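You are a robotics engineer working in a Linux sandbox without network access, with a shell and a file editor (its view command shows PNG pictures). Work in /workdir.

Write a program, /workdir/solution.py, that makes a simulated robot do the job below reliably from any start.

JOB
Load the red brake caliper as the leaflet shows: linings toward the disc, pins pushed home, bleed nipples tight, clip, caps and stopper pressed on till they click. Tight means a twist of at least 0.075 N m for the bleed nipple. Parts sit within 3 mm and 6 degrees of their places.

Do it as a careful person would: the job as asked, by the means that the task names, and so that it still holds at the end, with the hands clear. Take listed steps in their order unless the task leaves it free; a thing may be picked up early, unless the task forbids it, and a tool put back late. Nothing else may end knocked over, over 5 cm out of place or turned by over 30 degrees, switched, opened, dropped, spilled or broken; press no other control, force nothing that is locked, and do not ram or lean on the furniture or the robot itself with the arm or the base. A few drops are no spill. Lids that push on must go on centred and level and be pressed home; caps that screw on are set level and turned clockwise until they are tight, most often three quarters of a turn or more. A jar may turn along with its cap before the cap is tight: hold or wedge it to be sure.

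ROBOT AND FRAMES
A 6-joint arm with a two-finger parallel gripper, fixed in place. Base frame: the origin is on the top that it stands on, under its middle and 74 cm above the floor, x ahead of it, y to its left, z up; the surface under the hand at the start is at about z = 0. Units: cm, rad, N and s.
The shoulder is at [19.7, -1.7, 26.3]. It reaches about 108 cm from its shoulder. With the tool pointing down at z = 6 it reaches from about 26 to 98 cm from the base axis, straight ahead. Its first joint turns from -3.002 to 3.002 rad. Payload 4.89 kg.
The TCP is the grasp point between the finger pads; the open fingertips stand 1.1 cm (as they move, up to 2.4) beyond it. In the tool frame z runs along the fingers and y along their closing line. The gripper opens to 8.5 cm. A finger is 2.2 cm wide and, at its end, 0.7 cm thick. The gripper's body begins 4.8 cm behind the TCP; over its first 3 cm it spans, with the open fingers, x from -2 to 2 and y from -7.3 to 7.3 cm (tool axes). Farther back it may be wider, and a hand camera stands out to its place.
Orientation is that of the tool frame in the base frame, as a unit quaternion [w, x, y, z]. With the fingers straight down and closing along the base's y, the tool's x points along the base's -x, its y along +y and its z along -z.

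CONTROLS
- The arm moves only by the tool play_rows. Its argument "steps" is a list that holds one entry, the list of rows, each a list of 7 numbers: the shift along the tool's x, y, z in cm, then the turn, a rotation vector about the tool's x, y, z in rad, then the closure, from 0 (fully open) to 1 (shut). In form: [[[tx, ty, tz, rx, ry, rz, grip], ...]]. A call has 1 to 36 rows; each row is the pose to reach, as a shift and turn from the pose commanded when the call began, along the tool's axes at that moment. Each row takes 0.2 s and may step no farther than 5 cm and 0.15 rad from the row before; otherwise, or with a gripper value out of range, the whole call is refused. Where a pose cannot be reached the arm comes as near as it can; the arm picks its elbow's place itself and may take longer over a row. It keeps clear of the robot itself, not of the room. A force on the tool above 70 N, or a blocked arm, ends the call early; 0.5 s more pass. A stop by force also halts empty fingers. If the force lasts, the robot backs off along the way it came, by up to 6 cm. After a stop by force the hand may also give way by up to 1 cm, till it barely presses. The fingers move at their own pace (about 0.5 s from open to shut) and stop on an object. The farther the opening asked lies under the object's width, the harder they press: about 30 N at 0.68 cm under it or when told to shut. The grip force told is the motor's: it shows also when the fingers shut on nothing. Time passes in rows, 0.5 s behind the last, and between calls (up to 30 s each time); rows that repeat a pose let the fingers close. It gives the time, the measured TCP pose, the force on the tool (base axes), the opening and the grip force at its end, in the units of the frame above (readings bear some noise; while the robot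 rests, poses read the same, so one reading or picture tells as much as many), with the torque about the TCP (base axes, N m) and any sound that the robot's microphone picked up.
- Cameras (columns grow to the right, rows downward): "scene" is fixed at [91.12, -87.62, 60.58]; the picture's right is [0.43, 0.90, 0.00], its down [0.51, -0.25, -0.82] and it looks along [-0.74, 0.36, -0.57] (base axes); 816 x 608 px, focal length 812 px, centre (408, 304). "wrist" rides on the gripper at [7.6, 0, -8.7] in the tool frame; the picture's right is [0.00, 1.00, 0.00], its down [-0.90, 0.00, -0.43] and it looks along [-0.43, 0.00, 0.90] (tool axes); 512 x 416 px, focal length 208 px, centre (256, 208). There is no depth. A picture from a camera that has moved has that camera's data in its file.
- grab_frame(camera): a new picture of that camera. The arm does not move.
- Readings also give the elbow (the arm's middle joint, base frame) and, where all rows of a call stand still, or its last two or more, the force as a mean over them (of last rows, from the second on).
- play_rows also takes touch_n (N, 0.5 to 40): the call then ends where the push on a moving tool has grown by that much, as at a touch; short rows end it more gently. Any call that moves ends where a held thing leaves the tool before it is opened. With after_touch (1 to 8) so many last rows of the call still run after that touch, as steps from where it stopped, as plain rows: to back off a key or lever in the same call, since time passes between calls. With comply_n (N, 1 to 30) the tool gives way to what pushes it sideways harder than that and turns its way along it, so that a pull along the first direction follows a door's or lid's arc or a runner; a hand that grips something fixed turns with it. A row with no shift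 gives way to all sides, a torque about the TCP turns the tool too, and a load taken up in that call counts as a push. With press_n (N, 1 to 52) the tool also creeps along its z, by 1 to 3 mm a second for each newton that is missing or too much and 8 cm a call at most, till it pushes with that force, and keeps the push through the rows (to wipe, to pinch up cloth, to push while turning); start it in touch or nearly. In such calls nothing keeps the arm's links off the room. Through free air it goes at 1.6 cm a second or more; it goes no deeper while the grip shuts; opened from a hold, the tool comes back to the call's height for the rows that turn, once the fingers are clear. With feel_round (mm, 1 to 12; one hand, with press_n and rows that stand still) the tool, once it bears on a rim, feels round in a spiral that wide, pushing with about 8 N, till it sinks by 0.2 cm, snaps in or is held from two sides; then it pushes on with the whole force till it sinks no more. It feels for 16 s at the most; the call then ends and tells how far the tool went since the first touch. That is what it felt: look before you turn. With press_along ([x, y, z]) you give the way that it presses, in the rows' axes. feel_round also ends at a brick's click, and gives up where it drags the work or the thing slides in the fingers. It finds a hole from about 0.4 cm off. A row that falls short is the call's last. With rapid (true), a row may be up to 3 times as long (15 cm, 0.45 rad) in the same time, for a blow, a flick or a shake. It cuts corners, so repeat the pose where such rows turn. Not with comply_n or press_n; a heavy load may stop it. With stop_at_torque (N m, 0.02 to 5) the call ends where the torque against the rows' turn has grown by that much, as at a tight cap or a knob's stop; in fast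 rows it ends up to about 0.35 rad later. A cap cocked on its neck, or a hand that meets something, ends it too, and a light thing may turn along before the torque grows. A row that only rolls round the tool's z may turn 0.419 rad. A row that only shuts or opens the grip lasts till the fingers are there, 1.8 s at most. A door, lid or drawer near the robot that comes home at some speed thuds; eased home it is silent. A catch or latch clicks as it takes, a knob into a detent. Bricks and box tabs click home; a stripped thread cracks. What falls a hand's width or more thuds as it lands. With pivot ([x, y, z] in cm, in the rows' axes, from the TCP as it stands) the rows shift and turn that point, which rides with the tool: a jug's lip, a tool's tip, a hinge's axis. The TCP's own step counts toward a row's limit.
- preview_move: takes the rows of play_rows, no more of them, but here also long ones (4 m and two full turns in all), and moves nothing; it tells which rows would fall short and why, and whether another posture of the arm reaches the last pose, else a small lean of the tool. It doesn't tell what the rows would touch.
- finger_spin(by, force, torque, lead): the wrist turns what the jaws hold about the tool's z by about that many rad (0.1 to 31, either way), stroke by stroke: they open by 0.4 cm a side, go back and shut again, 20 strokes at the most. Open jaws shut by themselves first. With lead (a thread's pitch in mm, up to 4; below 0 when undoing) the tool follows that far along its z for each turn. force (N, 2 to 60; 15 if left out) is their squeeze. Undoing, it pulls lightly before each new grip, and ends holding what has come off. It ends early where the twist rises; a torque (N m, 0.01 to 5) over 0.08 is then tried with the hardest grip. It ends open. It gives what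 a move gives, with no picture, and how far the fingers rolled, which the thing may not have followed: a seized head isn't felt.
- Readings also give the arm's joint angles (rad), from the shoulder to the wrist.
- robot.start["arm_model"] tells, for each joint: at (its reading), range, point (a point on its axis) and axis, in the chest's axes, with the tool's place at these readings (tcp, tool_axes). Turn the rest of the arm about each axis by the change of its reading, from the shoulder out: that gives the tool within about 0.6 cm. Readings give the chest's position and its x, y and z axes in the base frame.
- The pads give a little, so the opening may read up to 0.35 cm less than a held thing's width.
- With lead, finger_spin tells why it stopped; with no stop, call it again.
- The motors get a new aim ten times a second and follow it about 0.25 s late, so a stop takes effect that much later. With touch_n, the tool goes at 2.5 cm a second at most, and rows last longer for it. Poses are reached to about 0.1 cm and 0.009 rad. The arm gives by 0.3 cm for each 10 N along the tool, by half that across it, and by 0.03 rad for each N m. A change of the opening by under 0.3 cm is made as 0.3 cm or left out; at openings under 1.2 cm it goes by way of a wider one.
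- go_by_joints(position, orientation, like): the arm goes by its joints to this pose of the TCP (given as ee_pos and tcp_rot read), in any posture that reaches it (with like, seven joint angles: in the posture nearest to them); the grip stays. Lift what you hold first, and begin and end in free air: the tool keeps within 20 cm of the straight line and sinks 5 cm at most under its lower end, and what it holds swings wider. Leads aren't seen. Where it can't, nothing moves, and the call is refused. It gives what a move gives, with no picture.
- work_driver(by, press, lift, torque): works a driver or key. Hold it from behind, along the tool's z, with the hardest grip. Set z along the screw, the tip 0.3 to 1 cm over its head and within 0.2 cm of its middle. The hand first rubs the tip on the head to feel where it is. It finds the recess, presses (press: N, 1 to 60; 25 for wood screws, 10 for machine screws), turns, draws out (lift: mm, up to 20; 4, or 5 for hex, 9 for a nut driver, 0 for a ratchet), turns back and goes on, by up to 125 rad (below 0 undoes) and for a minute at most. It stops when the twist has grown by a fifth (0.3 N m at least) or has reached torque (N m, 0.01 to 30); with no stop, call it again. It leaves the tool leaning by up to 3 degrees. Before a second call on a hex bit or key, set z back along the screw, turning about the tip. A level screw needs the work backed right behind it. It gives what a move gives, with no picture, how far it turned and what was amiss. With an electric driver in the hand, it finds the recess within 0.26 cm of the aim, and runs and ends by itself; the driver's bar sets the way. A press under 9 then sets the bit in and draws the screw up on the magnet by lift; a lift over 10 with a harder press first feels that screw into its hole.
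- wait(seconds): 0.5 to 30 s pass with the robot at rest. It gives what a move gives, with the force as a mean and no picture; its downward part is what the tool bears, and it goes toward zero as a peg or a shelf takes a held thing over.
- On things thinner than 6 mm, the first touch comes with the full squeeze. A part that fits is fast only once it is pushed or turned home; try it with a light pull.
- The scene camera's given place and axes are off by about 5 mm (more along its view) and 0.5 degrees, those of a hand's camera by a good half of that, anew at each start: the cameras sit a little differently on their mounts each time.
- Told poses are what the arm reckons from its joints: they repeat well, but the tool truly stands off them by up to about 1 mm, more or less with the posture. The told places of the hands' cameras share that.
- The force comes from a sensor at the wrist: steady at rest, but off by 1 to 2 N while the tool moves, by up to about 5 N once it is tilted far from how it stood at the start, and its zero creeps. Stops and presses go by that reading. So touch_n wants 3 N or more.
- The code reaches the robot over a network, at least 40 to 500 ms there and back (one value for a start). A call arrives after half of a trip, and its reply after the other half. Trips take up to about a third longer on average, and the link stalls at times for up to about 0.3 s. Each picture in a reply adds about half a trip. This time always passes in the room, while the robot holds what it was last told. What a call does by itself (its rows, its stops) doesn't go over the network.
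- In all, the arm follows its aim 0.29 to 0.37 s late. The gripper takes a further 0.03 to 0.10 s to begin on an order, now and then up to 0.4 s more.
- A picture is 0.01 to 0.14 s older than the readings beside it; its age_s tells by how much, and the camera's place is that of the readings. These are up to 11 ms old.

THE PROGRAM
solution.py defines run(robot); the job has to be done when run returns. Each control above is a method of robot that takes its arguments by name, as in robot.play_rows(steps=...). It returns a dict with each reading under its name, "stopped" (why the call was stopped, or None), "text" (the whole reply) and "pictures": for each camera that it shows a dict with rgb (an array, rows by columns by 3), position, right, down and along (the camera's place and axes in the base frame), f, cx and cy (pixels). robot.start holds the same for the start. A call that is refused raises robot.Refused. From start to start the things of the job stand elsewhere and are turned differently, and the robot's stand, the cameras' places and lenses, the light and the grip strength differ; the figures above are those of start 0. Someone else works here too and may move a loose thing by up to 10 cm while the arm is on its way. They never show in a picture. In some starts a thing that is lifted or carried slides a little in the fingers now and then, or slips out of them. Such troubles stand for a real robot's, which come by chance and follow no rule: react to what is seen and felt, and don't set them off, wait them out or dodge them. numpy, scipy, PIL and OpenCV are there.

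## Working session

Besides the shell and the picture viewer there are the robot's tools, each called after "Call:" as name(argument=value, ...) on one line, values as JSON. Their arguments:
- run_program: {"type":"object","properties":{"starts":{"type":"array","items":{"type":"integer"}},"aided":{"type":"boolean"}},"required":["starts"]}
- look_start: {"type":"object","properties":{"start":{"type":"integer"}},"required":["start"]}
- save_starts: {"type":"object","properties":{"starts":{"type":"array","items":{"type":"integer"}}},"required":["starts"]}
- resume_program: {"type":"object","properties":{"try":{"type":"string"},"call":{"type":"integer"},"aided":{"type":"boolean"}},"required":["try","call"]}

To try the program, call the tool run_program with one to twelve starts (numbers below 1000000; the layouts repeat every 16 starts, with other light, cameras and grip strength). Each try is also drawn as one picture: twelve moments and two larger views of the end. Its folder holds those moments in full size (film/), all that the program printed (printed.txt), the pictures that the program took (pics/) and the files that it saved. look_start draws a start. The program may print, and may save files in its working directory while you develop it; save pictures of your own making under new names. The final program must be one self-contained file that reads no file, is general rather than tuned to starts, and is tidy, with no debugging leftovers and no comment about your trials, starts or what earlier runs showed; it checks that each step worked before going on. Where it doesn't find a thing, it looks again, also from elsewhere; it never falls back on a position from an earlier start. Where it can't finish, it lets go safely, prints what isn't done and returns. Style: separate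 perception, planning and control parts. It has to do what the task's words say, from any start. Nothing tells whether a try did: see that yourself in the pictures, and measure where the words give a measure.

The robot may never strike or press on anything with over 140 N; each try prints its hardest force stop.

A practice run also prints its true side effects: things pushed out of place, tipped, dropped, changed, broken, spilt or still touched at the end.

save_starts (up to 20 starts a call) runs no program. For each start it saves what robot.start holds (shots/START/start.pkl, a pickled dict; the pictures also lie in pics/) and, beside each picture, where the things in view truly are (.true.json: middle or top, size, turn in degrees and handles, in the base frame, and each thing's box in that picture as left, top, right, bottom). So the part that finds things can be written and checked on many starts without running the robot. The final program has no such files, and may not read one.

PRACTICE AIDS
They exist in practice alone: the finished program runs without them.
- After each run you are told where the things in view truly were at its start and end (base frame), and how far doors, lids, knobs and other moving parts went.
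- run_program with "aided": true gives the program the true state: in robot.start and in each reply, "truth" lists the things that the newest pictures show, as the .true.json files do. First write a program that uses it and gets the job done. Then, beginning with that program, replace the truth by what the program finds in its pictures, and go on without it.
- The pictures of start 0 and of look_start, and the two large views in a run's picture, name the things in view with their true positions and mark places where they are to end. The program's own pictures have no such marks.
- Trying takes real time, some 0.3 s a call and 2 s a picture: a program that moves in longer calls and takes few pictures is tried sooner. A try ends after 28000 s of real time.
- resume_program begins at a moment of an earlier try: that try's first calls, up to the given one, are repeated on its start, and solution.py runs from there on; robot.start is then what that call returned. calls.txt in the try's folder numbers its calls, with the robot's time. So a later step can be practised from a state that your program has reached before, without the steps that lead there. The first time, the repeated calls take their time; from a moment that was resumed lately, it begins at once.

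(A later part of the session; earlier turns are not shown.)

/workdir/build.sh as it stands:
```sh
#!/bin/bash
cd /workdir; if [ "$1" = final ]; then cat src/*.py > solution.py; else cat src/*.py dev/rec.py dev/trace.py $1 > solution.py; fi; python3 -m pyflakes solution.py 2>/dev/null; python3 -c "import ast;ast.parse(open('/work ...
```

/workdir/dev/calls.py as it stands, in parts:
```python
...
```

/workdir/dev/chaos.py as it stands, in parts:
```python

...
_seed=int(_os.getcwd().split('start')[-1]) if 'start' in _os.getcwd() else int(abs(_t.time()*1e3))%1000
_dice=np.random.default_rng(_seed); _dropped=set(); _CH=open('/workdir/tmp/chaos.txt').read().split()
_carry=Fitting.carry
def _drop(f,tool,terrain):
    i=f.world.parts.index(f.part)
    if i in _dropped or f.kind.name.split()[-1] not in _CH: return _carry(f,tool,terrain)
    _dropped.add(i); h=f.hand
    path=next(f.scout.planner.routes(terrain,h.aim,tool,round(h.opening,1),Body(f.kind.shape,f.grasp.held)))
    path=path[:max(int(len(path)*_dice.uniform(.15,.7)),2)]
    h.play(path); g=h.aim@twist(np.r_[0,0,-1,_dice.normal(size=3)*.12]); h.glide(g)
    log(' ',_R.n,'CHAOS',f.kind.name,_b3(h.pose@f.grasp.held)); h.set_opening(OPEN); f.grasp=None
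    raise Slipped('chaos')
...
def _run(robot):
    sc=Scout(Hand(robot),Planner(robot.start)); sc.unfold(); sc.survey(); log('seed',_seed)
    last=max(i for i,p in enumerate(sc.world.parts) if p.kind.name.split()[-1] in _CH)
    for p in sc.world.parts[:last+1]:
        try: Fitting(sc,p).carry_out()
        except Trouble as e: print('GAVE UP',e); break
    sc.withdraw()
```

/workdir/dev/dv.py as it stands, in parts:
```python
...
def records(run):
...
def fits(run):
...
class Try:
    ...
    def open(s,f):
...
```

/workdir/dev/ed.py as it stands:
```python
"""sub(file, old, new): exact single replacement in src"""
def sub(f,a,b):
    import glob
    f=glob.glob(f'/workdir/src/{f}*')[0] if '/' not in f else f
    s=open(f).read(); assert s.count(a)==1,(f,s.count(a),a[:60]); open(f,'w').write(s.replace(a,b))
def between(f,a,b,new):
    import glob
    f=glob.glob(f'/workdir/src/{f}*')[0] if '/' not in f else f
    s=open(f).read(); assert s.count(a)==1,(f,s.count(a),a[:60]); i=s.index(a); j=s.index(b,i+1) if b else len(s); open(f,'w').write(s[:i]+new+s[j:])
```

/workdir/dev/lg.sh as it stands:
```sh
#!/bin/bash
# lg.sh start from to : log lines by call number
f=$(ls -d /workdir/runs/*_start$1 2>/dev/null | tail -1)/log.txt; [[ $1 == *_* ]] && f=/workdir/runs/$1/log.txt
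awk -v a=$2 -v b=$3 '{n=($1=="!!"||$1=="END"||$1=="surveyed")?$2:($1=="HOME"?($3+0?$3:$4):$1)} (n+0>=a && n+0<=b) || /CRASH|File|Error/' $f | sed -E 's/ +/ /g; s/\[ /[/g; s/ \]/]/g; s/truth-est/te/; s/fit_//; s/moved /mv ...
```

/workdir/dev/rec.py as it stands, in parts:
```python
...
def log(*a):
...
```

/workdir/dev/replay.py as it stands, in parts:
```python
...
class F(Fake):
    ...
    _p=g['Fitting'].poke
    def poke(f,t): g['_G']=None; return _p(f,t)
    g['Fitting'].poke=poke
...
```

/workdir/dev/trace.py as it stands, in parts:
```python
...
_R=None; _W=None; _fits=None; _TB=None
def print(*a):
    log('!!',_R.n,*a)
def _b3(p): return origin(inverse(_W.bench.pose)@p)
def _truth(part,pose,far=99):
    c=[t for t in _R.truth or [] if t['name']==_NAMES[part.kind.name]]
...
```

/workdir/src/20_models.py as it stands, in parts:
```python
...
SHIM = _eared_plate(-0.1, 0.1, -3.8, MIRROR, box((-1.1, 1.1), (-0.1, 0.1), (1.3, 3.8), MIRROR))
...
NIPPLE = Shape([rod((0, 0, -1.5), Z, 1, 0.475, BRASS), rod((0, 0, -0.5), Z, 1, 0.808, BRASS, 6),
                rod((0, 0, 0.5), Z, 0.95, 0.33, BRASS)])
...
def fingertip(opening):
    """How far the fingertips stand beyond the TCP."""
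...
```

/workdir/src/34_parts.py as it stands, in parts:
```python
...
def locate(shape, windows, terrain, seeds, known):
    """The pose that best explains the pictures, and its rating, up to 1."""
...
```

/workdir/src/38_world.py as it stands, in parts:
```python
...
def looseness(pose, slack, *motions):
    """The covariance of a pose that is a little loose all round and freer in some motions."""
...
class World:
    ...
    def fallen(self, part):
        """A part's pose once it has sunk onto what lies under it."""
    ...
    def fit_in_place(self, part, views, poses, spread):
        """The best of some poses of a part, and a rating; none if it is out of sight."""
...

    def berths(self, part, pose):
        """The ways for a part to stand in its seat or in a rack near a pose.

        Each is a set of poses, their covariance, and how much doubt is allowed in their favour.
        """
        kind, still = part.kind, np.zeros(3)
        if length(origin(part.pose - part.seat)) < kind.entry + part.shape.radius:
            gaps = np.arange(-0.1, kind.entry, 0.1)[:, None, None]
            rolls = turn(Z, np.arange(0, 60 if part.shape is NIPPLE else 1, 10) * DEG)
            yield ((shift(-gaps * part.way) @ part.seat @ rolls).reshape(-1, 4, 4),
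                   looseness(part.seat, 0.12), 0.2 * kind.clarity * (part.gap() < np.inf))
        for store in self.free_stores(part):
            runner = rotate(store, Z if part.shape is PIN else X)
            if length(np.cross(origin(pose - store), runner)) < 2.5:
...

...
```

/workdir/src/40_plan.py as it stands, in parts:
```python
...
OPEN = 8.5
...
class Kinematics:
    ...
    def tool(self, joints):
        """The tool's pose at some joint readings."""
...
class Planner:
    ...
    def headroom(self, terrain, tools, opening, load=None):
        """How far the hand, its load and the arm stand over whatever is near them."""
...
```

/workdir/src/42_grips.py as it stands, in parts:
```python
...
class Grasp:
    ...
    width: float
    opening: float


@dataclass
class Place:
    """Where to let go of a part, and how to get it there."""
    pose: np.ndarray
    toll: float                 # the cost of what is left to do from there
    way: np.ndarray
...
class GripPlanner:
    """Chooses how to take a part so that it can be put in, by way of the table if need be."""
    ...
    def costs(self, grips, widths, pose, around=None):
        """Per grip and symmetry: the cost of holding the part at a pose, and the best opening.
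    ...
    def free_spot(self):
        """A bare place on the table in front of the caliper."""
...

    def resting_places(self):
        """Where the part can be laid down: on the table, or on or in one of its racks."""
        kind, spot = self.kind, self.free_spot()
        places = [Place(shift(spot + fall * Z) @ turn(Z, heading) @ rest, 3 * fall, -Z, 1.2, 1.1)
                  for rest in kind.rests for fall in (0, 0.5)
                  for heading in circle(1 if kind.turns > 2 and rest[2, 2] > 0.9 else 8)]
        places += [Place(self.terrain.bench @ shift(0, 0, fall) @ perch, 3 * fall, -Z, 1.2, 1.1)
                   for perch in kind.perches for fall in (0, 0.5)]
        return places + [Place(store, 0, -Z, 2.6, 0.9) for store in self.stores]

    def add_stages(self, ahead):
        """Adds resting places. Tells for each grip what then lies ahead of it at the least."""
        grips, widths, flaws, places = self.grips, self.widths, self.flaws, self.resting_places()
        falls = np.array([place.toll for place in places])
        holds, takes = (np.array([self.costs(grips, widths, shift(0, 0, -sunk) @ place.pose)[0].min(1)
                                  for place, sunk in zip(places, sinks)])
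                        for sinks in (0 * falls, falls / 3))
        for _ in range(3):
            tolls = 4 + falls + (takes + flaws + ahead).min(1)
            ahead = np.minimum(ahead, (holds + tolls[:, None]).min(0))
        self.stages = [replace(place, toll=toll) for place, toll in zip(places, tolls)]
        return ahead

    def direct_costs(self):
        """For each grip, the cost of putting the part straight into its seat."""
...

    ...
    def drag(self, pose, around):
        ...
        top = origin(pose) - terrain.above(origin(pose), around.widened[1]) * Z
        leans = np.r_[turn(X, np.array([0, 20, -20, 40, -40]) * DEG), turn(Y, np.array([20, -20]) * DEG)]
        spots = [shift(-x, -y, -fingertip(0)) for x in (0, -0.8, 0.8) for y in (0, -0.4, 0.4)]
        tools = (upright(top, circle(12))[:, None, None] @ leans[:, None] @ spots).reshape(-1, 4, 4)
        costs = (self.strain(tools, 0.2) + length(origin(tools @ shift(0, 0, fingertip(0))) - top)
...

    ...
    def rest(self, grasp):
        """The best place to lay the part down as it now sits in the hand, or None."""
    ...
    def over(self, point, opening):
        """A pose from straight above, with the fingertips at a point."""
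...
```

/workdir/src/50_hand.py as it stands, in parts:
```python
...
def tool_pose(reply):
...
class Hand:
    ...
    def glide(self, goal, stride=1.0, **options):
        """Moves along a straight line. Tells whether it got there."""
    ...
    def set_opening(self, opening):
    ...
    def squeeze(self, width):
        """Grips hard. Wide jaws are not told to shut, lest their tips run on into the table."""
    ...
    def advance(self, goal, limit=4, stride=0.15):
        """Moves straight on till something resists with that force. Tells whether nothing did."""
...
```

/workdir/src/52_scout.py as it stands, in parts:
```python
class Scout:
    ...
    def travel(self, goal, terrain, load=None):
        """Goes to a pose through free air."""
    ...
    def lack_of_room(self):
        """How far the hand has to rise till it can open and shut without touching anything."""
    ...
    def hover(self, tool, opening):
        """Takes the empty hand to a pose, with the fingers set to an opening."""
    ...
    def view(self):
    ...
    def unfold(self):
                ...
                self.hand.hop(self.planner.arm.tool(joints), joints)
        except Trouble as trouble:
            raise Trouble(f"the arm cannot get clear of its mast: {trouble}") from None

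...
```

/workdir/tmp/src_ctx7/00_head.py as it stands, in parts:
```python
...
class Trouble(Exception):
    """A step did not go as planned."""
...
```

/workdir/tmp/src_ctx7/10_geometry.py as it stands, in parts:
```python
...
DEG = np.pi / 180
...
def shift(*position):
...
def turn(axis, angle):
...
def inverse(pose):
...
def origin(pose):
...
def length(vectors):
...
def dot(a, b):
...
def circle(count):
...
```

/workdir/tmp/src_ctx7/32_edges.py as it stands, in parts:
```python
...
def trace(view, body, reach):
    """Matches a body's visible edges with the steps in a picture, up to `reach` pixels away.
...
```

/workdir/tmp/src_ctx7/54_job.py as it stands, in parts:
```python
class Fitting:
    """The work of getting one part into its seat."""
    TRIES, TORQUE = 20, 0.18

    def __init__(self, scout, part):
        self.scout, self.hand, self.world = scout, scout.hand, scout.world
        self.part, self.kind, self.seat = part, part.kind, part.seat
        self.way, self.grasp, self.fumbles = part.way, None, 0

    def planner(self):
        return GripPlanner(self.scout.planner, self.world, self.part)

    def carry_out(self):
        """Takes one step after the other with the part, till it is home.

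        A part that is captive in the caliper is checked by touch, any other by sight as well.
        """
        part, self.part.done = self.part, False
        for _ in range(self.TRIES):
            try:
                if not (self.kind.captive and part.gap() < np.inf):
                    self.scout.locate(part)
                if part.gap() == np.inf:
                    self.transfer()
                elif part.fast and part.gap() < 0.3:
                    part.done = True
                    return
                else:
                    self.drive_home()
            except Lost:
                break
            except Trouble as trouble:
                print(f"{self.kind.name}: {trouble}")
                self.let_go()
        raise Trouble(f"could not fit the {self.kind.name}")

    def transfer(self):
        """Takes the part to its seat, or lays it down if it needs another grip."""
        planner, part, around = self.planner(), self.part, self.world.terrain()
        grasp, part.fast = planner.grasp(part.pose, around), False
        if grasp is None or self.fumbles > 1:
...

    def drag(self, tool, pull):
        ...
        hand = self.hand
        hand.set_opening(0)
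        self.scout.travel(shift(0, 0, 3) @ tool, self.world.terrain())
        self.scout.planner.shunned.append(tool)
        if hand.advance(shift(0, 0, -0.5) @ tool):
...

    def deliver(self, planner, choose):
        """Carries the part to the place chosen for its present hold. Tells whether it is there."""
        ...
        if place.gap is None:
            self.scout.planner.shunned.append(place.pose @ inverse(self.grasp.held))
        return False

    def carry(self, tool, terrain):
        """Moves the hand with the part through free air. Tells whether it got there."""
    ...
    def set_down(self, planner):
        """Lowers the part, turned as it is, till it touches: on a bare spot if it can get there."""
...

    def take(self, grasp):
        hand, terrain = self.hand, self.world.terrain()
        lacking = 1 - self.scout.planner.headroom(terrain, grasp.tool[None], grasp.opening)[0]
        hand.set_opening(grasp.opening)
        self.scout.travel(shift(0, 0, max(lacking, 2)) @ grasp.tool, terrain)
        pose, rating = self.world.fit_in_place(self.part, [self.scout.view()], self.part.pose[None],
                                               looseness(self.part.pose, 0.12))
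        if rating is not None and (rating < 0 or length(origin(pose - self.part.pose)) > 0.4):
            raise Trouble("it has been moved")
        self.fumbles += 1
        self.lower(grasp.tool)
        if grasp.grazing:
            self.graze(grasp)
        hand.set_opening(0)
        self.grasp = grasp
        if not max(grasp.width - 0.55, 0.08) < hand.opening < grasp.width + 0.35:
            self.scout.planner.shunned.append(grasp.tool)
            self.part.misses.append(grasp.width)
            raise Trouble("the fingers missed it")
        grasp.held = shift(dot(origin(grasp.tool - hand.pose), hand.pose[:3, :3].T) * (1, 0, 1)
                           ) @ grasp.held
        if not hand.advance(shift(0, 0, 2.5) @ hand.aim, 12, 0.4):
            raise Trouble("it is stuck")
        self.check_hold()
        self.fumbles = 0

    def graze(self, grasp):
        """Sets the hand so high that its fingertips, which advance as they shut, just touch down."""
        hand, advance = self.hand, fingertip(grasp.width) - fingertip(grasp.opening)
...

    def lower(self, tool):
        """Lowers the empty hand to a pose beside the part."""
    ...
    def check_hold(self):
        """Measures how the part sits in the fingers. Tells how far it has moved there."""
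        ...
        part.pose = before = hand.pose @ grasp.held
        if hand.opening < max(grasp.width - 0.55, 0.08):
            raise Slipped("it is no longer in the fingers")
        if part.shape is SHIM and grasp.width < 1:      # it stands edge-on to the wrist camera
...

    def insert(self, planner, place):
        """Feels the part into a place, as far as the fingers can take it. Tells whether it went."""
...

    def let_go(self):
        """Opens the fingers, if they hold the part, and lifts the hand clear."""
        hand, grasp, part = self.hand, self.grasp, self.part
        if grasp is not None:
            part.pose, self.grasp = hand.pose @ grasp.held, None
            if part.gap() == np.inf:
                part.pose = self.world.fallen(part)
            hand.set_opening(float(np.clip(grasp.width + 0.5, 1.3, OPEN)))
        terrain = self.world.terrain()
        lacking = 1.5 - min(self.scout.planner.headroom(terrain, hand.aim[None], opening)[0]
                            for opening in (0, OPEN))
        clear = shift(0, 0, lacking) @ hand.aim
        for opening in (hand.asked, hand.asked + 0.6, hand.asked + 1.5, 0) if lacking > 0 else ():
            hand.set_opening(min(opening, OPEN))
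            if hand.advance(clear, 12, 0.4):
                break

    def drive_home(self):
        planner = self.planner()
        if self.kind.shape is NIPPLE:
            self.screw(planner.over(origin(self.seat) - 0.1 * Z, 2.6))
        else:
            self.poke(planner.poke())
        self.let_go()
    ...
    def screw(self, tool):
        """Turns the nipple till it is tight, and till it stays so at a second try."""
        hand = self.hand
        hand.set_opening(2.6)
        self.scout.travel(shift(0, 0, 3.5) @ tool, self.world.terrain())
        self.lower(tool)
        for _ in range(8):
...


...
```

```bash
cd /workdir; python3 - <<'E'
import sys; sys.path.insert(0,'dev')
from ed import *
between('42','    def resting_places','    def direct_costs','''    def resting_places(self):
        """Where the part can be laid down: on the table, or on or in one of its racks."""
        kind, spot = self.kind, self.free_spot()
        poses = [shift(spot) @ turn(Z, heading) @ rest for rest in kind.rests
                 for heading in circle(1 if kind.turns > 2 and rest[2, 2] > 0.9 else 8)]
        poses += [self.terrain.bench @ perch for perch in kind.perches]
        return ([Place(pose, 0, -Z, 1.2, 1.1) for pose in poses]
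                + [Place(store, 0, -Z, 2.6, 0.9) for store in self.stores])

    def add_stages(self, ahead):
        """Adds resting places. Tells for each grip what then lies ahead of it at the least."""
        places = self.resting_places()
        places += [replace(place, pose=shift(0, 0, 0.5) @ place.pose, toll=1.5) for place in places]
        holds = np.array([self.costs(self.grips, self.widths, place.pose)[0].min(1)
                          for place in places])
        takes = np.tile(holds[:len(places) // 2], (2, 1)) + self.flaws
        for _ in range(3):
            tolls = (takes + ahead).min(1) + [4 + place.toll for place in places]
            ahead = np.minimum(ahead, (holds + tolls[:, None]).min(0))
        self.stages = [replace(place, toll=toll) for place, toll in zip(places, tolls)]
        return ahead

''')
sub('42','''        leans = np.r_[turn(X, np.array([0, 20, -20, 40, -40]) * DEG), turn(Y, np.array([20, -20]) * DEG)]
        spots = [shift(-x, -y, -fingertip(0)) for x in (0, -0.8, 0.8) for y in (0, -0.4, 0.4)]
''','''        leans = np.concatenate([turn(axis, np.arange(-60, 61, 20) * DEG) for axis in (X, Y)])
        spots = [shift(-x, -y, -fingertip(0)) for x in (0, -1, 1) for y in (0, -0.5, 0.5)]
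''')
between('54','class Fitting','    def deliver','''class Fitting:
    """The work of getting one part into its seat."""
    TORQUE = 0.18

    def __init__(self, scout, part):
        self.scout, self.hand, self.world = scout, scout.hand, scout.world
        self.part, self.kind, self.seat = part, part.kind, part.seat
        self.way, self.grasp = part.way, None
        self.patience = 24      # how many more steps may be spent on the part
        self.fumbles = 0        # how often in a row it could not be taken
        self.pushes = 0         # how often it was pushed or turned since it was put in

    def planner(self):
        return GripPlanner(self.scout.planner, self.world, self.part)

    def carry_out(self):
        """Takes one step after the other with the part, till it is home."""
        self.part.done = False
        while self.patience > 0:
            self.patience -= 1
            try:
                self.step()
            except Lost:
                break
            except Trouble as trouble:
                print(f"{self.kind.name}: {trouble}")
            finally:
                with suppress(Trouble):
                    self.let_go()
            if self.part.done:
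                return
        raise Trouble(f"could not fit the {self.kind.name}")

    def step(self):
        """A part that is captive in the caliper is checked by touch, any other by sight as well."""
        part = self.part
        if not (self.kind.captive and part.gap() < np.inf and (part.fast or self.pushes < 2)):
            self.scout.locate(part)
        if part.fast and part.gap() < 0.3:
            part.done = True
        elif part.gap() == np.inf or self.pushes > 2:
            self.transfer()
        else:
            self.drive_home()

    def transfer(self):
        """Takes the part to its seat, or lays it down if it needs another grip or another look."""
        planner, part, around = self.planner(), self.part, self.world.terrain()
        grasp, part.fast = planner.grasp(part.pose, around), False
        balked, self.pushes = self.pushes > 1, 0
        if part.gap() == np.inf and (grasp is None or self.fumbles > 1):
            self.drag(*planner.drag(part.pose, around))
            return
        if grasp is None:
            raise Trouble("found no way to take it out")
        self.take(grasp)
        places = planner.seats + planner.stages
        if balked or not self.deliver(planner, lambda: planner.place(grasp, places)):
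            self.scout.planner.shunned.append(grasp.tool)
            if not any(self.deliver(planner, lambda: planner.rest(grasp)) for _ in range(2)):
                self.set_down(planner)

    def drag(self, tool, pull):
        """Draws the part under the fingertips to where the fingers can get round it."""
        hand, self.fumbles = self.hand, 0
        self.part.letdowns.append(origin(self.part.pose))
        self.scout.hover(shift(0, 0, 3) @ tool, 0)
        self.scout.planner.shunned.append(tool)
        if hand.advance(shift(0, 0, -0.6) @ tool):
            raise Trouble("it has been moved")
        hand.glide(shift(0, 0, -0.2) @ hand.aim)
        hand.glide(shift(pull) @ hand.aim, 0.3, touch_n=20)
        self.part.pose = shift(0.5 * pull) @ self.part.pose

''')
sub('54','''            self.scout.planner.shunned.append(place.pose @ inverse(self.grasp.held))
        return False
''','''            self.scout.planner.shunned.append(place.pose @ inverse(self.grasp.held))
        self.patience -= 2
        return False
''')
between('54','    def take(self','    def graze','''    def take(self, grasp):
        hand, part, terrain = self.hand, self.part, self.world.terrain()
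        lacking = 1 - self.scout.planner.headroom(terrain, grasp.tool[None], grasp.opening)[0]
        self.scout.hover(shift(0, 0, max(lacking, 2)) @ grasp.tool, grasp.opening)
        place, gap = origin(part.pose), part.gap()
        tried_here = any(length(place - spot) < 0.3 for spot in part.letdowns)
        part.letdowns.append(place)
        if not tried_here and self.world.has_moved(part, self.scout.view()):
            raise Trouble("it has been moved")
        self.fumbles += 1
        self.lower(grasp.tool)
        if part.shape is SHIM and grasp.width > 1:
            self.graze(grasp)
        hand.squeeze(grasp.width)
        self.grasp = grasp
        if not max(grasp.width - 0.65, 0.08) < hand.opening < grasp.width + 0.65:
            self.scout.planner.shunned.append(grasp.tool)
            part.misses.append(grasp.width)
            raise Trouble("the fingers missed it")
        grasp.held = shift(dot(origin(grasp.tool - hand.pose), hand.pose[:3, :3].T) * (1, 0, 1)
                           ) @ grasp.held
        out = 2.5 * Z if gap == np.inf else (gap - self.kind.entry - 1) * self.way
        if not hand.advance(shift(out) @ hand.aim, 12, 0.4):
            raise Trouble("it is stuck")
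        self.check_hold()
        self.fumbles, part.letdowns = 0, part.letdowns[:-1]

''')
sub('54','''        if hand.opening < max(grasp.width - 0.55, 0.08):
            raise Slipped''','''        if hand.opening < max(grasp.width - 0.65, 0.08):
            raise Slipped''')
between('54','    def let_go','    def poke','''    def let_go(self):
        """Opens the fingers, if they hold the part, and lifts the hand clear."""
        hand, grasp, part = self.hand, self.grasp, self.part
        if grasp is not None:
            part.pose, self.grasp = hand.pose @ grasp.held, None
            if part.gap() == np.inf:
                part.pose = self.world.fallen(part)
            hand.set_opening(float(np.clip(max(grasp.width, hand.opening) + 0.5, 1.3, OPEN)))
        lacking = 0 if part.done else self.scout.lack_of_room()
        clear = shift(0, 0, lacking) @ hand.aim
        for opening in (hand.asked, hand.asked + 0.6, hand.asked + 1.5, 0) if lacking > 0 else ():
            hand.set_opening(min(opening, OPEN))
            if hand.advance(clear, 12, 0.4):
                break

    def drive_home(self):
        planner, self.pushes = self.planner(), self.pushes + 1
        if self.kind.shape is NIPPLE:
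            self.screw(planner.over(origin(self.seat) - 0.1 * Z, 2.6))
        else:
            self.poke(planner.poke())

''')
sub('54','''        hand.set_opening(0)
        self.scout.travel(shift(0, 0, 2) @ before, self.world.terrain())
''','''        self.scout.hover(shift(0, 0, 2) @ before, 0)
''')
sub('54','''        hand.set_opening(2.6)
        self.scout.travel(shift(0, 0, 3.5) @ tool, self.world.terrain())
''','''        self.scout.hover(shift(0, 0, 3.5) @ tool, 2.6)
''')
sub('54','''    except Trouble as trouble:
        parts = scout''','''    except Exception as trouble:
        parts = scout''')
sub('38','''    def berths(self''','''    def has_moved(self, part, view):
        """Whether a picture shows that a part is no longer where it was."""
        pose, rating = self.fit_in_place(part, [view], part.pose[None], looseness(part.pose, 0.12))
        return rating is not None and (rating < 0 or length(origin(pose - part.pose)) > 0.4)

    def berths(self''')
sub('/workdir/dev/trace.py',"def print(*a):\n","def print(*a):\n    import sys,traceback\n    if sys.exc_info()[0] and not isinstance(sys.exc_info()[1],Trouble): log('CRASH',traceback.format_exc())\n")
E
./build.sh; cd dev; python3 replay.py 011_start33 x >/dev/null 2>&1; grep "HOME\|CRASH\|END\|Error\|File" ../tmp/f/log.txt
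```

```text
HOME pad 64 t=86 gap 0.00
HOME pad 98 t=138 gap 0.00
HOME shim 129 t=199 gap 0.00
HOME shim 159 t=252 gap 0.00
HOME pin 190 t=304 gap 0.00
HOME pin 221 t=354 gap 0.00
HOME clip 251 t=392 gap -0.00
END 447 t=590 cpu 89 rss 286
```

```bash
cd /workdir; grep -h "^HOME" runs/026_*/log.txt | awk '{k=$2; g=$NF; if(!(k in mx)||g>mx[k])mx[k]=g; if(!(k in mn)||g<mn[k])mn[k]=g; n[k]++} END{for(k in n)print k,n[k],mn[k],mx[k]}'; grep -h "fit_lying pad shim\|fit_lying shim" runs/026_*/log.txt | sed -E 's/.*r=([-0-9.]+).*/\1/' | sort -n | tr '\n' ' '; python3 - <<'E'
import sys; sys.path.insert(0,'dev')
from ed import *
sub('42','''    opening: float

''','''    opening: float

    def holds(self, opening):
        """Whether fingers that stop at an opening have the part between them."""
        slack = 0.04 * self.width
        return max(self.width - 0.5 - slack, 0.08) < opening < self.width + 0.35 + slack

''')
sub('54','''        if not max(grasp.width - 0.65, 0.08) < hand.opening < grasp.width + 0.65:''','''        if not grasp.holds(hand.opening):''')
sub('54','''        if hand.opening < max(grasp.width - 0.65, 0.08):''','''        if hand.opening < grasp.width and not grasp.holds(hand.opening):''')
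sub('54','''        elif part.gap() == np.inf or self.pushes > 2:''','''        elif part.gap() == np.inf or self.pushes > 2 and not part.fast:''')
sub('54','''        if part.fast and part.gap() < 0.3:''','''        if part.fast and part.gap() < (0.6 if self.pushes > 1 else 0.3):''')
sub('54','''        grasp, part.fast = planner.grasp(part.pose, around), False
        balked, self.pushes = self.pushes > 1, 0
''','''        grasp, balked = planner.grasp(part.pose, around), self.pushes > 1
        part.fast, self.pushes = False, 0
''')
E
cat dev/chaos.py | sed -n 5,13p >/dev/null; grep -h "slipped\|no longer" runs/02[0-6]_*/log.txt | grep '!!' | wc -l
```

```text
bleed 21 -0.04 0.04
clip 21 -0.07 -0.00
cap 40 -0.09 0.10
pad 24 0.00 0.00
stopper 20 -0.07 0.00
pin 22 0.00 0.04
shim 23 0.00 0.00
0.32 0.48 0.48 0.5 0.51 0.51 0.51 0.51 0.53 0.54 0.55 0.55 0.55 0.55 0.56 0.56 0.56 0.58 0.58 0.59 0.59 0.61 0.61 0.62 0.62 0.63 0.63 0.63 0.63 0.64 0.65 0.65 0.65 0.65 0.65 0.65 0.66 0.66 24
```

```bash
cd /workdir/dev; cat > _e.py <<'E'
from dv import *
import re
for d in sorted(glob.glob('/workdir/runs/02[0-6]_start*')):
    if not os.path.exists(d+'/log.txt'): continue
    L=open(d+'/log.txt').read().splitlines(); ns=[(int(l.split()[1]),l.split()[2]) for l in L if l.startswith('!!') and 'slipped' in l]
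    if not ns: continue
    run=d.split('/')[-1]; R=records(run); B=inverse(fits(run)[0][2]['bench'])
    for n,k in ns:
        P=lambda i:origin(B@tool_pose(next(o for a,kk,o in R[i::-1] if not isinstance(o,str) and 'ee_pos' in o))).round(1)
        m=re.search(r'row (\d+)',R[n][2]['stopped'])
        print(run[:3],run[9:],n,k,'from',P(n-1),'at',P(n),'row',m and m[1],'/',len(R[n][1].get('steps',[[]])[0]))
E
python3 _e.py
```

```text
020 0 138 shim: from [-0.  -2.3 11.6] at [-0.  -2.3 14.9] row 8 / 21
020 0 821 stopper: from [ -8.  -17.3   3. ] at [ -8.  -17.3   4.3] row 5 / 7
020 1 132 shim: from [-0.  -2.3 11.6] at [-0.  -2.3 14.9] row 8 / 9
020 2 137 shim: from [ 0.  -2.3 11.6] at [ 0.1 -2.3 15.1] row 8 / 21
020 4 47 pad: from [-18.5  -4.3   9.8] at [-18.5  -4.3  16.2] row 4 / 22
020 4 1273 stopper: from [26.3 -4.   5. ] at [15.  -7.7  7.4] row 6 / 14
020 6 144 shim: from [-0.  -2.3 11.6] at [ 0.  -2.3 15.6] row 8 / 21
020 6 901 stopper: from [-12.4 -14.6   5.2] at [-10.3 -15.7   5.6] row 10 / 20
020 7 168 shim: from [-18.4   9.9  12.2] at [-17.8   9.7  19.3] row 4 / 11
020 7 1682 pin: from [ -2.5 -11.8   9.6] at [ -2.5 -11.4   9.6] row 3 / 3
020 8 142 shim: from [-0.1 -2.3 11.6] at [-0.  -2.3 15. ] row 8 / 9
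020 8 179 shim: from [-0.1  2.3 15.3] at [-0.   2.3 12.7] row 19 / 30
020 8 335 bleed from [-11.6   7.    5.3] at [ 5.2  2.  13.5] row 16 / 19
021 13 125 shim: from [-18.5   5.7  12.1] at [-17.7   5.3  19.5] row 5 / 22
021 2 122 shim: from [-18.6   5.8   9.7] at [-18.5   5.8  12.1] row 7 / 7
021 7 49 pad: from [-18.5  -4.2   9.8] at [-8.5 -2.7 16.2] row 17 / 22
021 7 358 bleed from [10.5 -1.9  5.6] at [ 9.9 -3.5 10.4] row 4 / 11
021 8 537 stopper: from [9.8 2.3 5.9] at [ -6.5 -15.5  12.1] row 20 / 23
026 0 345 bleed from [26.7 -5.8  2.9] at [26.7 -5.8  5.3] row 7 / 7
026 12 755 stopper: from [ -7.3 -15.9   5.3] at [ -5.7 -15.3   5.5] row 12 / 20
026 4 156 shim: from [-18.6   9.9   9.6] at [-18.6   9.9  12.1] row 7 / 7
026 4 304 clip: from [-1.6 16.6  6.2] at [-1.4 16.  14.4] row 6 / 23
026 41 61 pad: from [-18.5  -4.3  10. ] at [-7.3 -2.6 16.3] row 18 / 22
026 5 160 shim: from [-18.5   9.9  12.1] at [-7.8  5.6 19.4] row 17 / 22
```

```bash
cd /workdir; python3 - <<'E'
import sys; sys.path.insert(0,'dev')
from ed import *
sub('/workdir/dev/chaos.py',"_dice.uniform(.15,.7)","_dice.uniform(.05,.85)")
sub('/workdir/dev/chaos.py',"default_rng(_seed)","default_rng(_seed+int(open('/workdir/tmp/chaos.txt').read().split()[0]))")
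between('/workdir/dev/chaos.py',"    last=max","        try: Fitting","    for p in [p for p in sc.world.parts if p.kind.name.split()[-1] in _CH]:\n")
E
echo "100 pad shim pin clip" > tmp/chaos.txt; ./build.sh dev/chaos.py; cd dev; python3 replay.py 011_start33 x >/dev/null 2>&1; grep "HOME\|CRASH\|END\|Error\|File\|CHAOS" ../tmp/f/log.txt | head
```

```text
  49 CHAOS pad [-15.36  -3.33  13.95]
HOME pad 82 t=105 gap 0.00
  101 CHAOS pad [-18.55   0.37  13.94]
HOME pad 134 t=176 gap 0.00
  152 CHAOS shim [-14.29   3.29  15.45]
HOME shim 181 t=258 gap 0.00
  199 CHAOS shim [-19.27  10.45  15.5 ]
HOME shim 229 t=343 gap 0.00
  247 CHAOS pin [ 0.75 -6.39 11.8 ]
HOME pin 278 t=416 gap 0.00
```

Call:
run_program(starts=[0,1,3,5,6,8,10,12], aided=true)

```text
start 0: the program ran to its end; ended at 1679 s after 911 calls; force stops 0; side effects: none; picture: runs/030_start0/film.png
truly, at the start (base frame, cm): caliper pad middle [45.2, -75.8, 4.0], turned 135.0 degrees; pad shim middle [38.2, -82.7, 4.6], turned 135.0 degrees; pad pin middle [11.5, -57.0, 2.3], turned 135.0 degrees; caliper pad middle [41.8, -79.1, 4.0], turned 135.0 degrees; pad shim middle [35.3, -85.7, 4.6], turned 135.0 degrees; pad pin middle [14.0, -59.5, 2.3], turned 135.0 degrees; spring clip middle [10.3, -40.4, 0.9], turned -180.0 degrees; bleed nipple middle [14.5, -43.9, 0.7], turned -171.0 degrees; bleed nipple middle [4.9, -47.2, 0.7], turned 9.0 degrees; dust cap middle [28.8, -55.9, 1.4], turned 43.0 degrees; dust cap middle [17.0, -73.7, 0.8], turned -71.0 degrees; port stopper middle [13.6, -69.9, 0.9], turned -40.0 degrees; caliper leaflet middle [0.3, -79.7, 13.3], turned 133.0 degrees; thick washer middle [-0.5, -38.5, 2.0], turned 135.0 degrees; base gasket middle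 [-6.7, -43.3, 1.9], turned 135.0 degrees; thick washer middle [-3.0, -36.0, 2.0], turned 135.0 degrees
truly, at the end (base frame, cm): caliper pad middle [30.1, -64.6, 5.2], turned -45.0 degrees; pad shim middle [30.8, -64.0, 5.8], turned 135.0 degrees; pad pin middle [11.5, -57.0, 2.3], turned 135.0 degrees; caliper pad middle [28.2, -66.6, 5.2], turned 135.0 degrees; pad shim middle [27.5, -67.2, 5.8], turned 135.0 degrees; pad pin middle [43.7, -53.4, 0.5], turned 146.0 degrees; spring clip middle [10.3, -40.4, 0.9], turned -180.0 degrees; bleed nipple middle [14.5, -43.9, 0.7], turned -171.0 degrees; bleed nipple middle [4.9, -47.2, 0.7], turned 9.0 degrees; dust cap middle [28.8, -55.9, 1.4], turned 43.0 degrees; dust cap middle [17.0, -73.7, 0.8], turned -71.0 degrees; port stopper middle [13.6, -69.9, 0.9], turned -40.0 degrees; caliper leaflet middle [0.2, -79.8, 13.3], turned 133.0 degrees; base gasket middle [-6.7, -43.3, 1.9], turned 135.0 degrees; thick washer middle [-0.5, -38.5, 2.0], turned 135.0 degrees; thick washer middle [-3.0, -36.0, 2.0], turned 135.0 degrees

start 1: the program ran to its end; ended at 1886 s after 940 calls; force stops 0; side effects: none; picture: runs/030_start1/film.png
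truly, at the start (base frame, cm): caliper pad middle [21.7, 85.5, 4.0], turned -90.0 degrees; pad shim middle [31.5, 85.5, 4.6], turned -90.0 degrees; pad pin middle [32.2, 48.4, 2.3], turned -90.0 degrees; caliper pad middle [26.5, 85.5, 4.0], turned -90.0 degrees; pad shim middle [35.7, 85.5, 4.6], turned -90.0 degrees; pad pin middle [32.2, 52.0, 2.3], turned -90.0 degrees; spring clip middle [13.3, 50.6, 0.9], turned -117.0 degrees; bleed nipple middle [23.2, 55.5, 0.8], turned -13.0 degrees; bleed nipple middle [23.2, 39.6, 0.7], turned -147.0 degrees; dust cap middle [30.3, 36.5, 0.8], turned 171.0 degrees; dust cap middle [19.4, 78.6, 0.8], turned -58.0 degrees; port stopper middle [25.0, 77.7, 0.9], turned -96.0 degrees; base gasket middle [35.4, 25.9, 1.9], turned -90.0 degrees; head gasket middle [35.4, 17.1, 1.9], turned -90.0 degrees; thick washer middle [27.6, 23.3, 2.0], turned -90.0 degrees; thick washer middle [27.6, 26.9, 2.0], turned -90.0 degrees
truly, at the end (base frame, cm):

start 3: the program ran to its end; ended at 1086 s after 664 calls; force stops 0; side effects: none; picture: runs/030_start3/film.png
truly, at the start (base frame, cm): caliper pad middle [21.7, 75.5, 4.0], turned -90.0 degrees; pad shim middle [31.5, 75.5, 4.6], turned -90.0 degrees; pad pin middle [32.2, 38.4, 2.3], turned -90.0 degrees; caliper pad middle [26.5, 75.5, 4.0], turned -90.0 degrees; pad shim middle [35.7, 75.5, 4.6], turned -90.0 degrees; pad pin middle [32.2, 42.0, 2.3], turned -90.0 degrees; spring clip middle [37.9, 32.0, 1.3], turned 136.0 degrees; bleed nipple middle [37.3, 53.9, 0.7], turned -94.0 degrees; bleed nipple middle [11.4, 50.5, 0.7], turned -1.0 degrees; dust cap middle [39.6, 59.5, 0.8], turned -144.0 degrees; dust cap middle [41.3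, 50.8, 0.8], turned 80.0 degrees; port stopper middle [22.6, 26.4, 0.9], turned 6.0 degrees; thick washer middle [27.6, 16.9, 2.0], turned -90.0 degrees
truly, at the end (base frame, cm): caliper pad middle [24.4, 56.9, 5.2], turned 90.0 degrees; pad shim middle [23.5, 57.1, 5.8], turned -90.0 degrees; pad pin middle [32.2, 38.5, 2.3], turned -89.0 degrees; caliper pad middle [27.2, 57.0, 5.2], turned -90.0 degrees; pad shim middle [28.1, 56.9, 5.8], turned 90.0 degrees; pad pin middle [25.9, 43.8, 1.1], turned -6.0 degrees; spring clip middle [43.7, 30.9, 0.9], turned 134.0 degrees; bleed nipple middle [37.3, 53.9, 0.7], turned -94.0 degrees; bleed nipple middle [11.4, 50.5, 0.7], turned -1.0 degrees; dust cap middle [39.6, 59.5, 0.8], turned -144.0 degrees; dust cap middle [41.3, 50.8, 0.8], turned 80.0 degrees; port stopper middle [22.6, 26.4, 0.9], turned 6.0 degrees; thick washer middle [27.6, 16.9, 2.0], turned -90.0 degrees; base gasket middle [35.4, 15.9, 1.9], turned -90.0 degrees; thick washer middle [27.6, 13.3, 2.0], turned -90.0 degrees; dowel sleeve middle [23.0, 13.3, 1.6], turned -90.0 degrees

start 5: the program ran to its end; ended at 1325 s after 802 calls; force stops 0; side effects: none; picture: runs/030_start5/film.png
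truly, at the start (base frame, cm): caliper pad middle [45.2, -68.7, 4.0], turned 135.0 degrees; pad shim middle [38.2, -75.7, 4.6], turned 135.0 degrees; pad pin middle [11.5, -49.9, 2.3], turned 135.0 degrees; caliper pad middle [41.8, -72.1, 4.0], turned 135.0 degrees; pad shim middle [35.3, -78.6, 4.6], turned 135.0 degrees; pad pin middle [14.0, -52.4, 2.3], turned 135.0 degrees; spring clip middle [35.8, -46.7, 0.9], turned 172.0 degrees; bleed nipple middle [42.7, -61.2, 0.7], turned -61.0 degrees; bleed nipple middle [32.1, -51.0, 1.3], turned 25.0 degrees; dust cap middle [20.2, -67.6, 0.8], turned 76.0 degrees; dust cap middle [9.6, -63.2, 0.8], turned -78.0 degrees; port stopper middle [3.0, -52.1, 0.8], turned -108.0 degrees; caliper leaflet middle [7.5, -80.9, 13.3], turned 136.0 degrees; base gasket middle [-6.7, -36.3, 1.9], turned 135.0 degrees; thick washer middle [-0.5, -31.5, 2.0], turned 135.0 degrees; thick washer middle [-3.0, -28.9, 2.0], turned 135.0 degrees
truly, at the end (base frame, cm): caliper pad middle [30.2, -57.5, 5.2], turned -45.0 degrees; pad shim middle [30.9, -56.9, 5.8], turned -45.0 degrees; pad pin middle [27.7, -56.6, 7.6], turned 135.0 degrees; caliper pad middle [28.1, -59.5, 5.2], turned 135.0 degrees; pad shim middle [27.6, -60.3, 5.8], turned 135.0 degrees; pad pin middle [31.2, -60.0, 7.6], turned 135.0 degrees; spring clip middle [29.2, -58.5, 8.3], turned 135.0 degrees; bleed nipple middle [43.3, -61.9, 0.7], turned -59.0 degrees; bleed nipple middle [31.7, -51.1, 1.3], turned 53.0 degrees; dust cap middle [20.2, -67.6, 0.8], turned 76.0 degrees; dust cap middle [13.8, -68.6, 0.8], turned -101.0 degrees; port stopper middle [3.0, -52.1, 0.8], turned -108.0 degrees; caliper leaflet middle [7.5, -80.9, 13.3], turned 136.0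 degrees

start 6: the program ran to its end; ended at 1384 s after 837 calls; force stops 0; side effects: none; picture: runs/030_start6/film.png
truly, at the start (base frame, cm): caliper pad middle [45.2, -68.7, 4.0], turned 135.0 degrees; pad shim middle [38.2, -75.7, 4.6], turned 135.0 degrees; pad pin middle [11.5, -49.9, 2.3], turned 135.0 degrees; caliper pad middle [41.8, -72.1, 4.0], turned 135.0 degrees; pad shim middle [35.3, -78.6, 4.6], turned 135.0 degrees; pad pin middle [14.0, -52.4, 2.3], turned 135.0 degrees; spring clip middle [25.4, -72.3, 0.9], turned 47.0 degrees; bleed nipple middle [36.4, -68.6, 0.7], turned -74.0 degrees; bleed nipple middle [8.4, -40.7, 0.7], turned -135.0 degrees; dust cap middle [19.0, -65.8, 0.8], turned -32.0 degrees; dust cap middle [-2.9, -49.2, 0.8], turned -138.0 degrees; port stopper middle [49.7, -58.2, 0.9], turned -43.0 degrees
truly, at the end (base frame, cm): caliper pad middle [30.2, -57.6, 5.2], turned -45.0 degrees; pad shim middle [30.8, -57.0, 5.8], turned 135.0 degrees; pad pin middle [11.5, -49.9, 2.3], turned 135.0 degrees; caliper pad middle [28.1, -59.4, 5.2], turned 135.0 degrees; pad shim middle [27.6, -60.2, 5.8], turned -45.0 degrees; pad pin middle [20.4, -52.2, 0.5], turned -27.0 degrees; spring clip middle [25.3, -72.4, 0.9], turned 48.0 degrees; bleed nipple middle [36.2, -68.5, 0.7], turned -53.0 degrees; bleed nipple middle [8.4, -40.7, 0.7], turned -135.0 degrees; dust cap middle [19.0, -65.8, 0.8], turned -32.0 degrees; dust cap middle [-2.9, -49.2, 0.8], turned -138.0 degrees; port stopper middle [49.7, -58.2, 0.9], turned -43.0 degrees; thick washer middle [-0.5, -31.5, 2.0], turned 135.0 degrees; caliper leaflet middle [-1.3, -70.4, 13.3], turned 137.0 degrees; dowel sleeve middle [0.2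, -25.7, 1.6], turned 135.0 degrees; thick washer middle [-3.0, -28.9, 2.0], turned 135.0 degrees

start 8: the program ran to its end; ended at 1290 s after 763 calls; force stops 0; side effects: none; picture: runs/030_start8/film.png
truly, at the start (base frame, cm): caliper pad middle [21.7, 80.5, 4.0], turned -90.0 degrees; pad shim middle [31.5, 80.5, 4.6], turned -90.0 degrees; pad pin middle [32.2, 43.4, 2.3], turned -90.0 degrees; caliper pad middle [26.5, 80.5, 4.0], turned -90.0 degrees; pad shim middle [35.7, 80.5, 4.6], turned -90.0 degrees; pad pin middle [32.2, 47.0, 2.3], turned -90.0 degrees; spring clip middle [24.7, 31.6, 0.9], turned -122.0 degrees; bleed nipple middle [14.1, 37.1, 0.7], turned -55.0 degrees; bleed nipple middle [31.9, 72.7, 0.7], turned 133.0 degrees; dust cap middle [24.3, 38.4, 1.6], turned 133.0 degrees; dust cap middle [40.2, 48.7, 0.8], turned -140.0 degrees; port stopper middle [28.7, 53.2, 1.5], turned -28.0 degrees; caliper leaflet middle [56.4, 50.4, 13.3], turned -87.0 degrees
truly, at the end (base frame, cm): caliper pad middle [24.4, 61.9, 5.2], turned 90.0 degrees; pad shim middle [23.4, 61.9, 5.8], turned 90.0 degrees; pad pin middle [32.2, 43.4, 2.3], turned -90.0 degrees; caliper pad middle [27.2, 61.9, 5.2], turned -90.0 degrees; pad shim middle [44.6, 104.1, 0.1], turned -122.0 degrees; pad pin middle [32.2, 47.0, 2.3], turned -90.0 degrees; spring clip middle [24.7, 31.6, 0.9], turned -122.0 degrees; bleed nipple middle [14.1, 37.1, 0.7], turned -55.0 degrees; bleed nipple middle [32.1, 72.0, 0.7], turned 107.0 degrees; dust cap middle [24.3, 38.4, 1.6], turned 133.0 degrees; dust cap middle [40.2, 48.7, 0.8], turned -140.0 degrees; port stopper middle [28.7, 53.2, 1.5], turned -28.0 degrees; caliper leaflet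 middle [56.4, 50.4, 13.3], turned -87.0 degrees

start 10: the program ran to its end; ended at 780 s after 410 calls; force stops 0; side effects: none; picture: runs/030_start10/film.png
truly, at the start (base frame, cm): caliper pad middle [21.6, 90.5, 4.0], turned -90.0 degrees; pad shim middle [31.5, 90.5, 4.6], turned -90.0 degrees; pad pin middle [32.2, 53.5, 2.3], turned -90.0 degrees; caliper pad middle [26.4, 90.5, 4.0], turned -90.0 degrees; pad shim middle [35.7, 90.5, 4.6], turned -90.0 degrees; pad pin middle [32.2, 57.0, 2.3], turned -90.0 degrees; spring clip middle [35.5, 76.2, 1.2], turned 19.0 degrees; bleed nipple middle [34.3, 42.4, 0.7], turned 75.0 degrees; bleed nipple middle [17.1, 67.5, 0.7], turned 154.0 degrees; dust cap middle [18.5, 39.4, 0.8], turned 64.0 degrees; dust cap middle [10.3, 63.3, 0.8], turned 62.0 degrees; port stopper middle [27.6, 43.0, 0.9], turned 51.0 degrees; thick washer middle [27.6, 31.9, 2.0], turned -90.0 degrees
truly, at the end (base frame, cm): caliper pad middle [24.4, 72.1, 5.2], turned 90.0 degrees; pad shim middle [32.9, 97.9, 0.6], turned -91.0 degrees; pad pin middle [32.2, 53.5, 2.3], turned -90.0 degrees; caliper pad middle [27.1, 72.1, 5.2], turned -90.0 degrees; pad shim middle [35.9, 90.5, 4.6], turned -90.0 degrees; pad pin middle [32.2, 57.0, 2.3], turned -90.0 degrees; spring clip middle [35.5, 76.2, 1.2], turned 19.0 degrees; bleed nipple middle [34.3, 42.4, 0.7], turned 75.0 degrees; bleed nipple middle [17.1, 67.5, 0.7], turned 154.0 degrees; dust cap middle [18.5, 39.4, 0.8], turned 64.0 degrees; dust cap middle [10.3, 63.3, 0.8], turned 62.0 degrees; port stopper middle [27.6, 43.0, 0.9], turned 51.0 degrees; caliper leaflet middle [55.3, 75.1, 13.3], turned -95.0 degrees

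start 12: the program ran to its end; ended at 354 s after 190 calls; force stops 0; side effects: bc pad0 on the floor; picture: runs/030_start12/film.png
truly, at the start (base frame, cm): caliper pad middle [38.1, -68.7, 4.0], turned 135.0 degrees; pad shim middle [31.1, -75.7, 4.6], turned 135.0 degrees; pad pin middle [4.4, -49.9, 2.3], turned 135.0 degrees; caliper pad middle [34.7, -72.1, 4.0], turned 135.0 degrees; pad shim middle [28.2, -78.6, 4.6], turned 135.0 degrees; pad pin middle [6.9, -52.4, 2.3], turned 135.0 degrees; spring clip middle [23.8, -69.4, 0.9], turned 5.0 degrees; bleed nipple middle [-0.1, -59.1, 0.7], turned 172.0 degrees; bleed nipple middle [1.6, -37.0, 0.7], turned -141.0 degrees; dust cap middle [12.5, -73.4, 0.8], turned 149.0 degrees; dust cap middle [15.9, -34.7, 0.8], turned 150.0 degrees; port stopper middle [17.8, -68.2, 0.9], turned -132.0 degrees
truly, at the end (base frame, cm): caliper pad middle [117.3, 76.0, -73.2], turned -105.0 degrees; pad shim middle [31.2, -75.7, 4.6], turned 136.0 degrees; pad pin middle [4.4, -49.9, 2.3], turned 135.0 degrees; caliper pad middle [35.6, -72.9, 4.0], turned 135.0 degrees; pad shim middle [28.2, -78.6, 4.6], turned 135.0 degrees; pad pin middle [6.9, -52.4, 2.3], turned 135.0 degrees; spring clip middle [23.7, -69.2, 0.9], turned 9.0 degrees; bleed nipple middle [-0.1, -59.1, 0.7], turned 172.0 degrees; bleed nipple middle [1.6, -37.0, 0.7], turned -141.0 degrees; dust cap middle [12.5, -73.4, 0.8], turned 149.0 degrees; dust cap middle [15.9, -34.7, 0.8], turned 150.0 degrees; port stopper middle [17.8, -68.2, 0.9], turned -132.0 degrees; caliper leaflet middle [2.5, -80.8, 13.3], turned 136.0 degrees; base gasket middle [-13.8, -36.3, 1.9], turned 135.0 degrees; thick washer middle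 [-7.6, -31.5, 2.0], turned 135.0 degrees; thick washer middle [-10.1, -28.9, 2.0], turned 135.0 degrees
```

```bash
cd /workdir; python3 dev/sm2.py 030 600; dev/lg.sh 030_start12 48 190 140 | grep -v raised | head -24
```

```text
== 0 *50 stage80 SLIP106 PAD160 *180 stage233 SLIP256 PAD296 *314 stage332x2 SHI502 SLIP517 *535 stage568x2 moved660 SLIP719 SHI753 *772 noway778x23 GAVEUP910 END911
== 1 *51 drag71 stage99 PAD149 *169 stage205 PAD251 *269 stage335x2 SHI416 *435 stage468x2 SHI546 *565 drag571x8 miss700 gone718 drag726 stage751 PIN799 *818 PIN868 *887 CLI939 END940
== 3 *52 stage82 PAD127 *146 stage175 PAD226 *243 stage275x3 SHI380 *397 stage429x2 SHI506 *525 noway531x23 GAVEUP663 END664
== 5 *52 stage81x2 PAD128 *147 stage177 PAD227 *260 stage294x2 SHI366 *384 stage401x2 SHI550 *569 miss581 stage599 PIN644 *663 PIN713 *731 CLI801 END802
== 6 *53 stage81 PAD126 *146 stage174 PAD221 *238 stage268x2 SHI402 *419 moved443 miss456 stage563x3 set_586 stage607x2 SHI679 *698 noway704x23 GAVEUP836 END837
== 8 *52 stage81x2 PAD152 *172 stage202 PAD250 *267 stage300 SLIP301 miss317 stage337x2 SLIP389 stage407x2 SHI478 *495 noway517x23 GAVEUP762 END763
== 10 *51 PAD101 *120 stage134 PAD185 *204 miss217 drag227x2 noway260x20 GAVEUP409 END410
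== 12 *52 stage81 SLIP108 GAVEUP189 END190
 49 place [-0. -1.38 5.65] gap 0.4 tilt 0 w1.48
 51 CHAOS pad [-17.44 -4.37 13.97]
!! 52 pad: chaos
 58 lying pad [-20.08 0.21 5.8] z [0.26 -0.08 0.96] r=0.01 mv4.66 16deg te [0.33 0.39 -1.8] t2
 66 candidates pad [-12.5 2.3 2.2] 0.63
 72 lying pad [-12.57 2.24 2.37] z [0.88 0.36 -0.31] r=0.66 mv0.17 1deg te [0.03 0.06 -0.17] t111
 72 grasp [-11.36 2.49 3.74] tilt 8 w7.2 o8.5 stages
 81 place [-0. -15. 0.75] gap None tilt 15 w7.15
 85 held pad [-0.02 -15.01 3.39] z [-1. 0. -0.] r=0.53 mv0.00 0deg te [-0.28 -0.01 -0.19] t93
 90 blocked 0.32 before [-0.78 -14.95 2.71] F[-0.4 0.7 2.4] w7.15
 99 lying pad [-0.33 -14.95 0.75] z [-1. 0. -0.] r=0.67 mv0.32 0deg te [0.1 -0.01 0.05] t90
 99 grasp [-2.15 -14.94 2.12] tilt 45 w7.2 o8.5 stages
 107 held pad [-0.28 -14.96 3.12] z [-1. 0.01 -0.] r=0.33 mv0.00 0deg te [0.47 0. -0.02] t90
 107 place [-0. -1.38 6.35] gap 1.1 tilt 45 w7.15
!! 108 pad: it slipped out of the fingers
 109 heard thud
 117 lying pad [-0.89 -6.44 4.1] z [0.15 -0.16 -0.98] r=0.0 mv8.88 163deg te [-18.86 7.04 -0.1] t2
 125 candidates pad [11.2 20.3 7.5] 0.69 [-41.4 -23.7 4.2] 0.48
 131 lying None
 137 lying None
 161 candidates pad
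 189 candidates pad
!! 189 GAVE UP could not fit the pad
END 190 t=354 cpu 84 rss 304
```

```bash
cd /workdir; python3 dev/calls.py 030_start12 99 109 90 | cut -c1-220; dev/lg.sh 030_start0 78 107 140 | grep -v raised;  dev/lg.sh 030_start0 230 257 140 | grep -v raised; dev/lg.sh 030_start0 772 779 140 | grep -v raised | head -4; dev/lg.sh 030_start3 525 532 140 | grep -v raised | head -4; grep -h "grasp.*w7.2" runs/030*/log.txt | wc -l
```

```text
100 12  cmd [ 7.11 -5.15 -3.54] 47.4 got [ 7.08 -5.2  -3.48] 47.2 at [ -2.15 -14.93   4.13] F [0.1 0.  0.8] w 8.52  
102 2 5 cmd [-0.  -0.  -0.5] 0.1 got [-0.02 -0.02 -0.52] 0.0 at [ -2.17 -14.95   3.61] F [0.1 0.3 0.9] w 8.52  
103 10 4 cmd [-0.01 -0.   -1.5 ] 0.0 got [ 0.04  0.01 -1.54] 0.0 at [ -2.13 -14.95   2.07] F [-0.   0.4  0.4] w 8.52  
104 1  cmd [0. 0. 0.] 0.0 got [-0.09  0.04  0.18] 0.1 at [ -2.23 -14.91   2.25] F [-0.6 -1.   4.9] w 7.15  
105 7 12 cmd [0.  0.  2.5] 0.0 got [ 0.05 -0.03  2.36] 0.4 at [ -2.18 -14.94   4.61] F [-0.1  0.1 -1.9] w 7.15  
108 22  cmd [ 2.15 14.97  8.79] 120.1 got [ 1.76 12.42 11.68] 101.0 at [-0.42 -2.53 16.29] F [ 1.3 -0.5 -0.3] w 6.19 stopped in row 17: the held thing left the tool; the commanded pose is now the measured on 
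109 1  cmd [0. 0. 0.] 0.0 got [ 0.01  0.01 -0.01] 0.0 at [-0.4  -2.51 16.28] F [ 1.5 -0.2 -0.3] w 7.8  thud
 80 place [0. -15. 0.75] gap None tilt 0 w7.79
 88 blocked 0.12 before [0.9 -14.96 2.54] F[0.2 -0.8 1.8] w7.79
 97 lying pad [0.04 -14.99 0.75] z [-1. 0.01 0.] r=0.91 mv0.07 0deg te [0.02 0.04 0.05] t90
 97 grasp [-2.18 -14.98 1.87] tilt 45 w7.8 o8.5 stages
 105 place [0. -1.38 6.35] gap 1.1 tilt 45 w7.79
!! 106 pad: it slipped out of the fingers
 233 place [0. -15. 3.25] gap None tilt 30 w7.14
 248 lying pad [-0.05 -15.03 3.25] z [-0. 0. 1.] r=0.72 mv0.10 0deg te [0.1 0.07 -0.05] t2
 248 grasp [-0.05 -15.02 6.45] tilt 0 w1.5 o2.9 
!! 256 pad: it slipped out of the fingers
 772 heard thud
!! 772 pin: chaos
 778 lying pin [18.51 6.41 2.42] z [0. -1. -0.02] r=0.31 mv4.29 1deg te [0.06 -0.01 -0.12] t90
 778 grasp None 
!! 525 pin: chaos
 531 lying pin [18.47 6.37 2.44] z [0.02 -1. -0.02] r=0.34 mv4.13 2deg te [0.04 0.03 -0.14] t90
 531 grasp None 
!! 531 pin: found no way to take it
8
```

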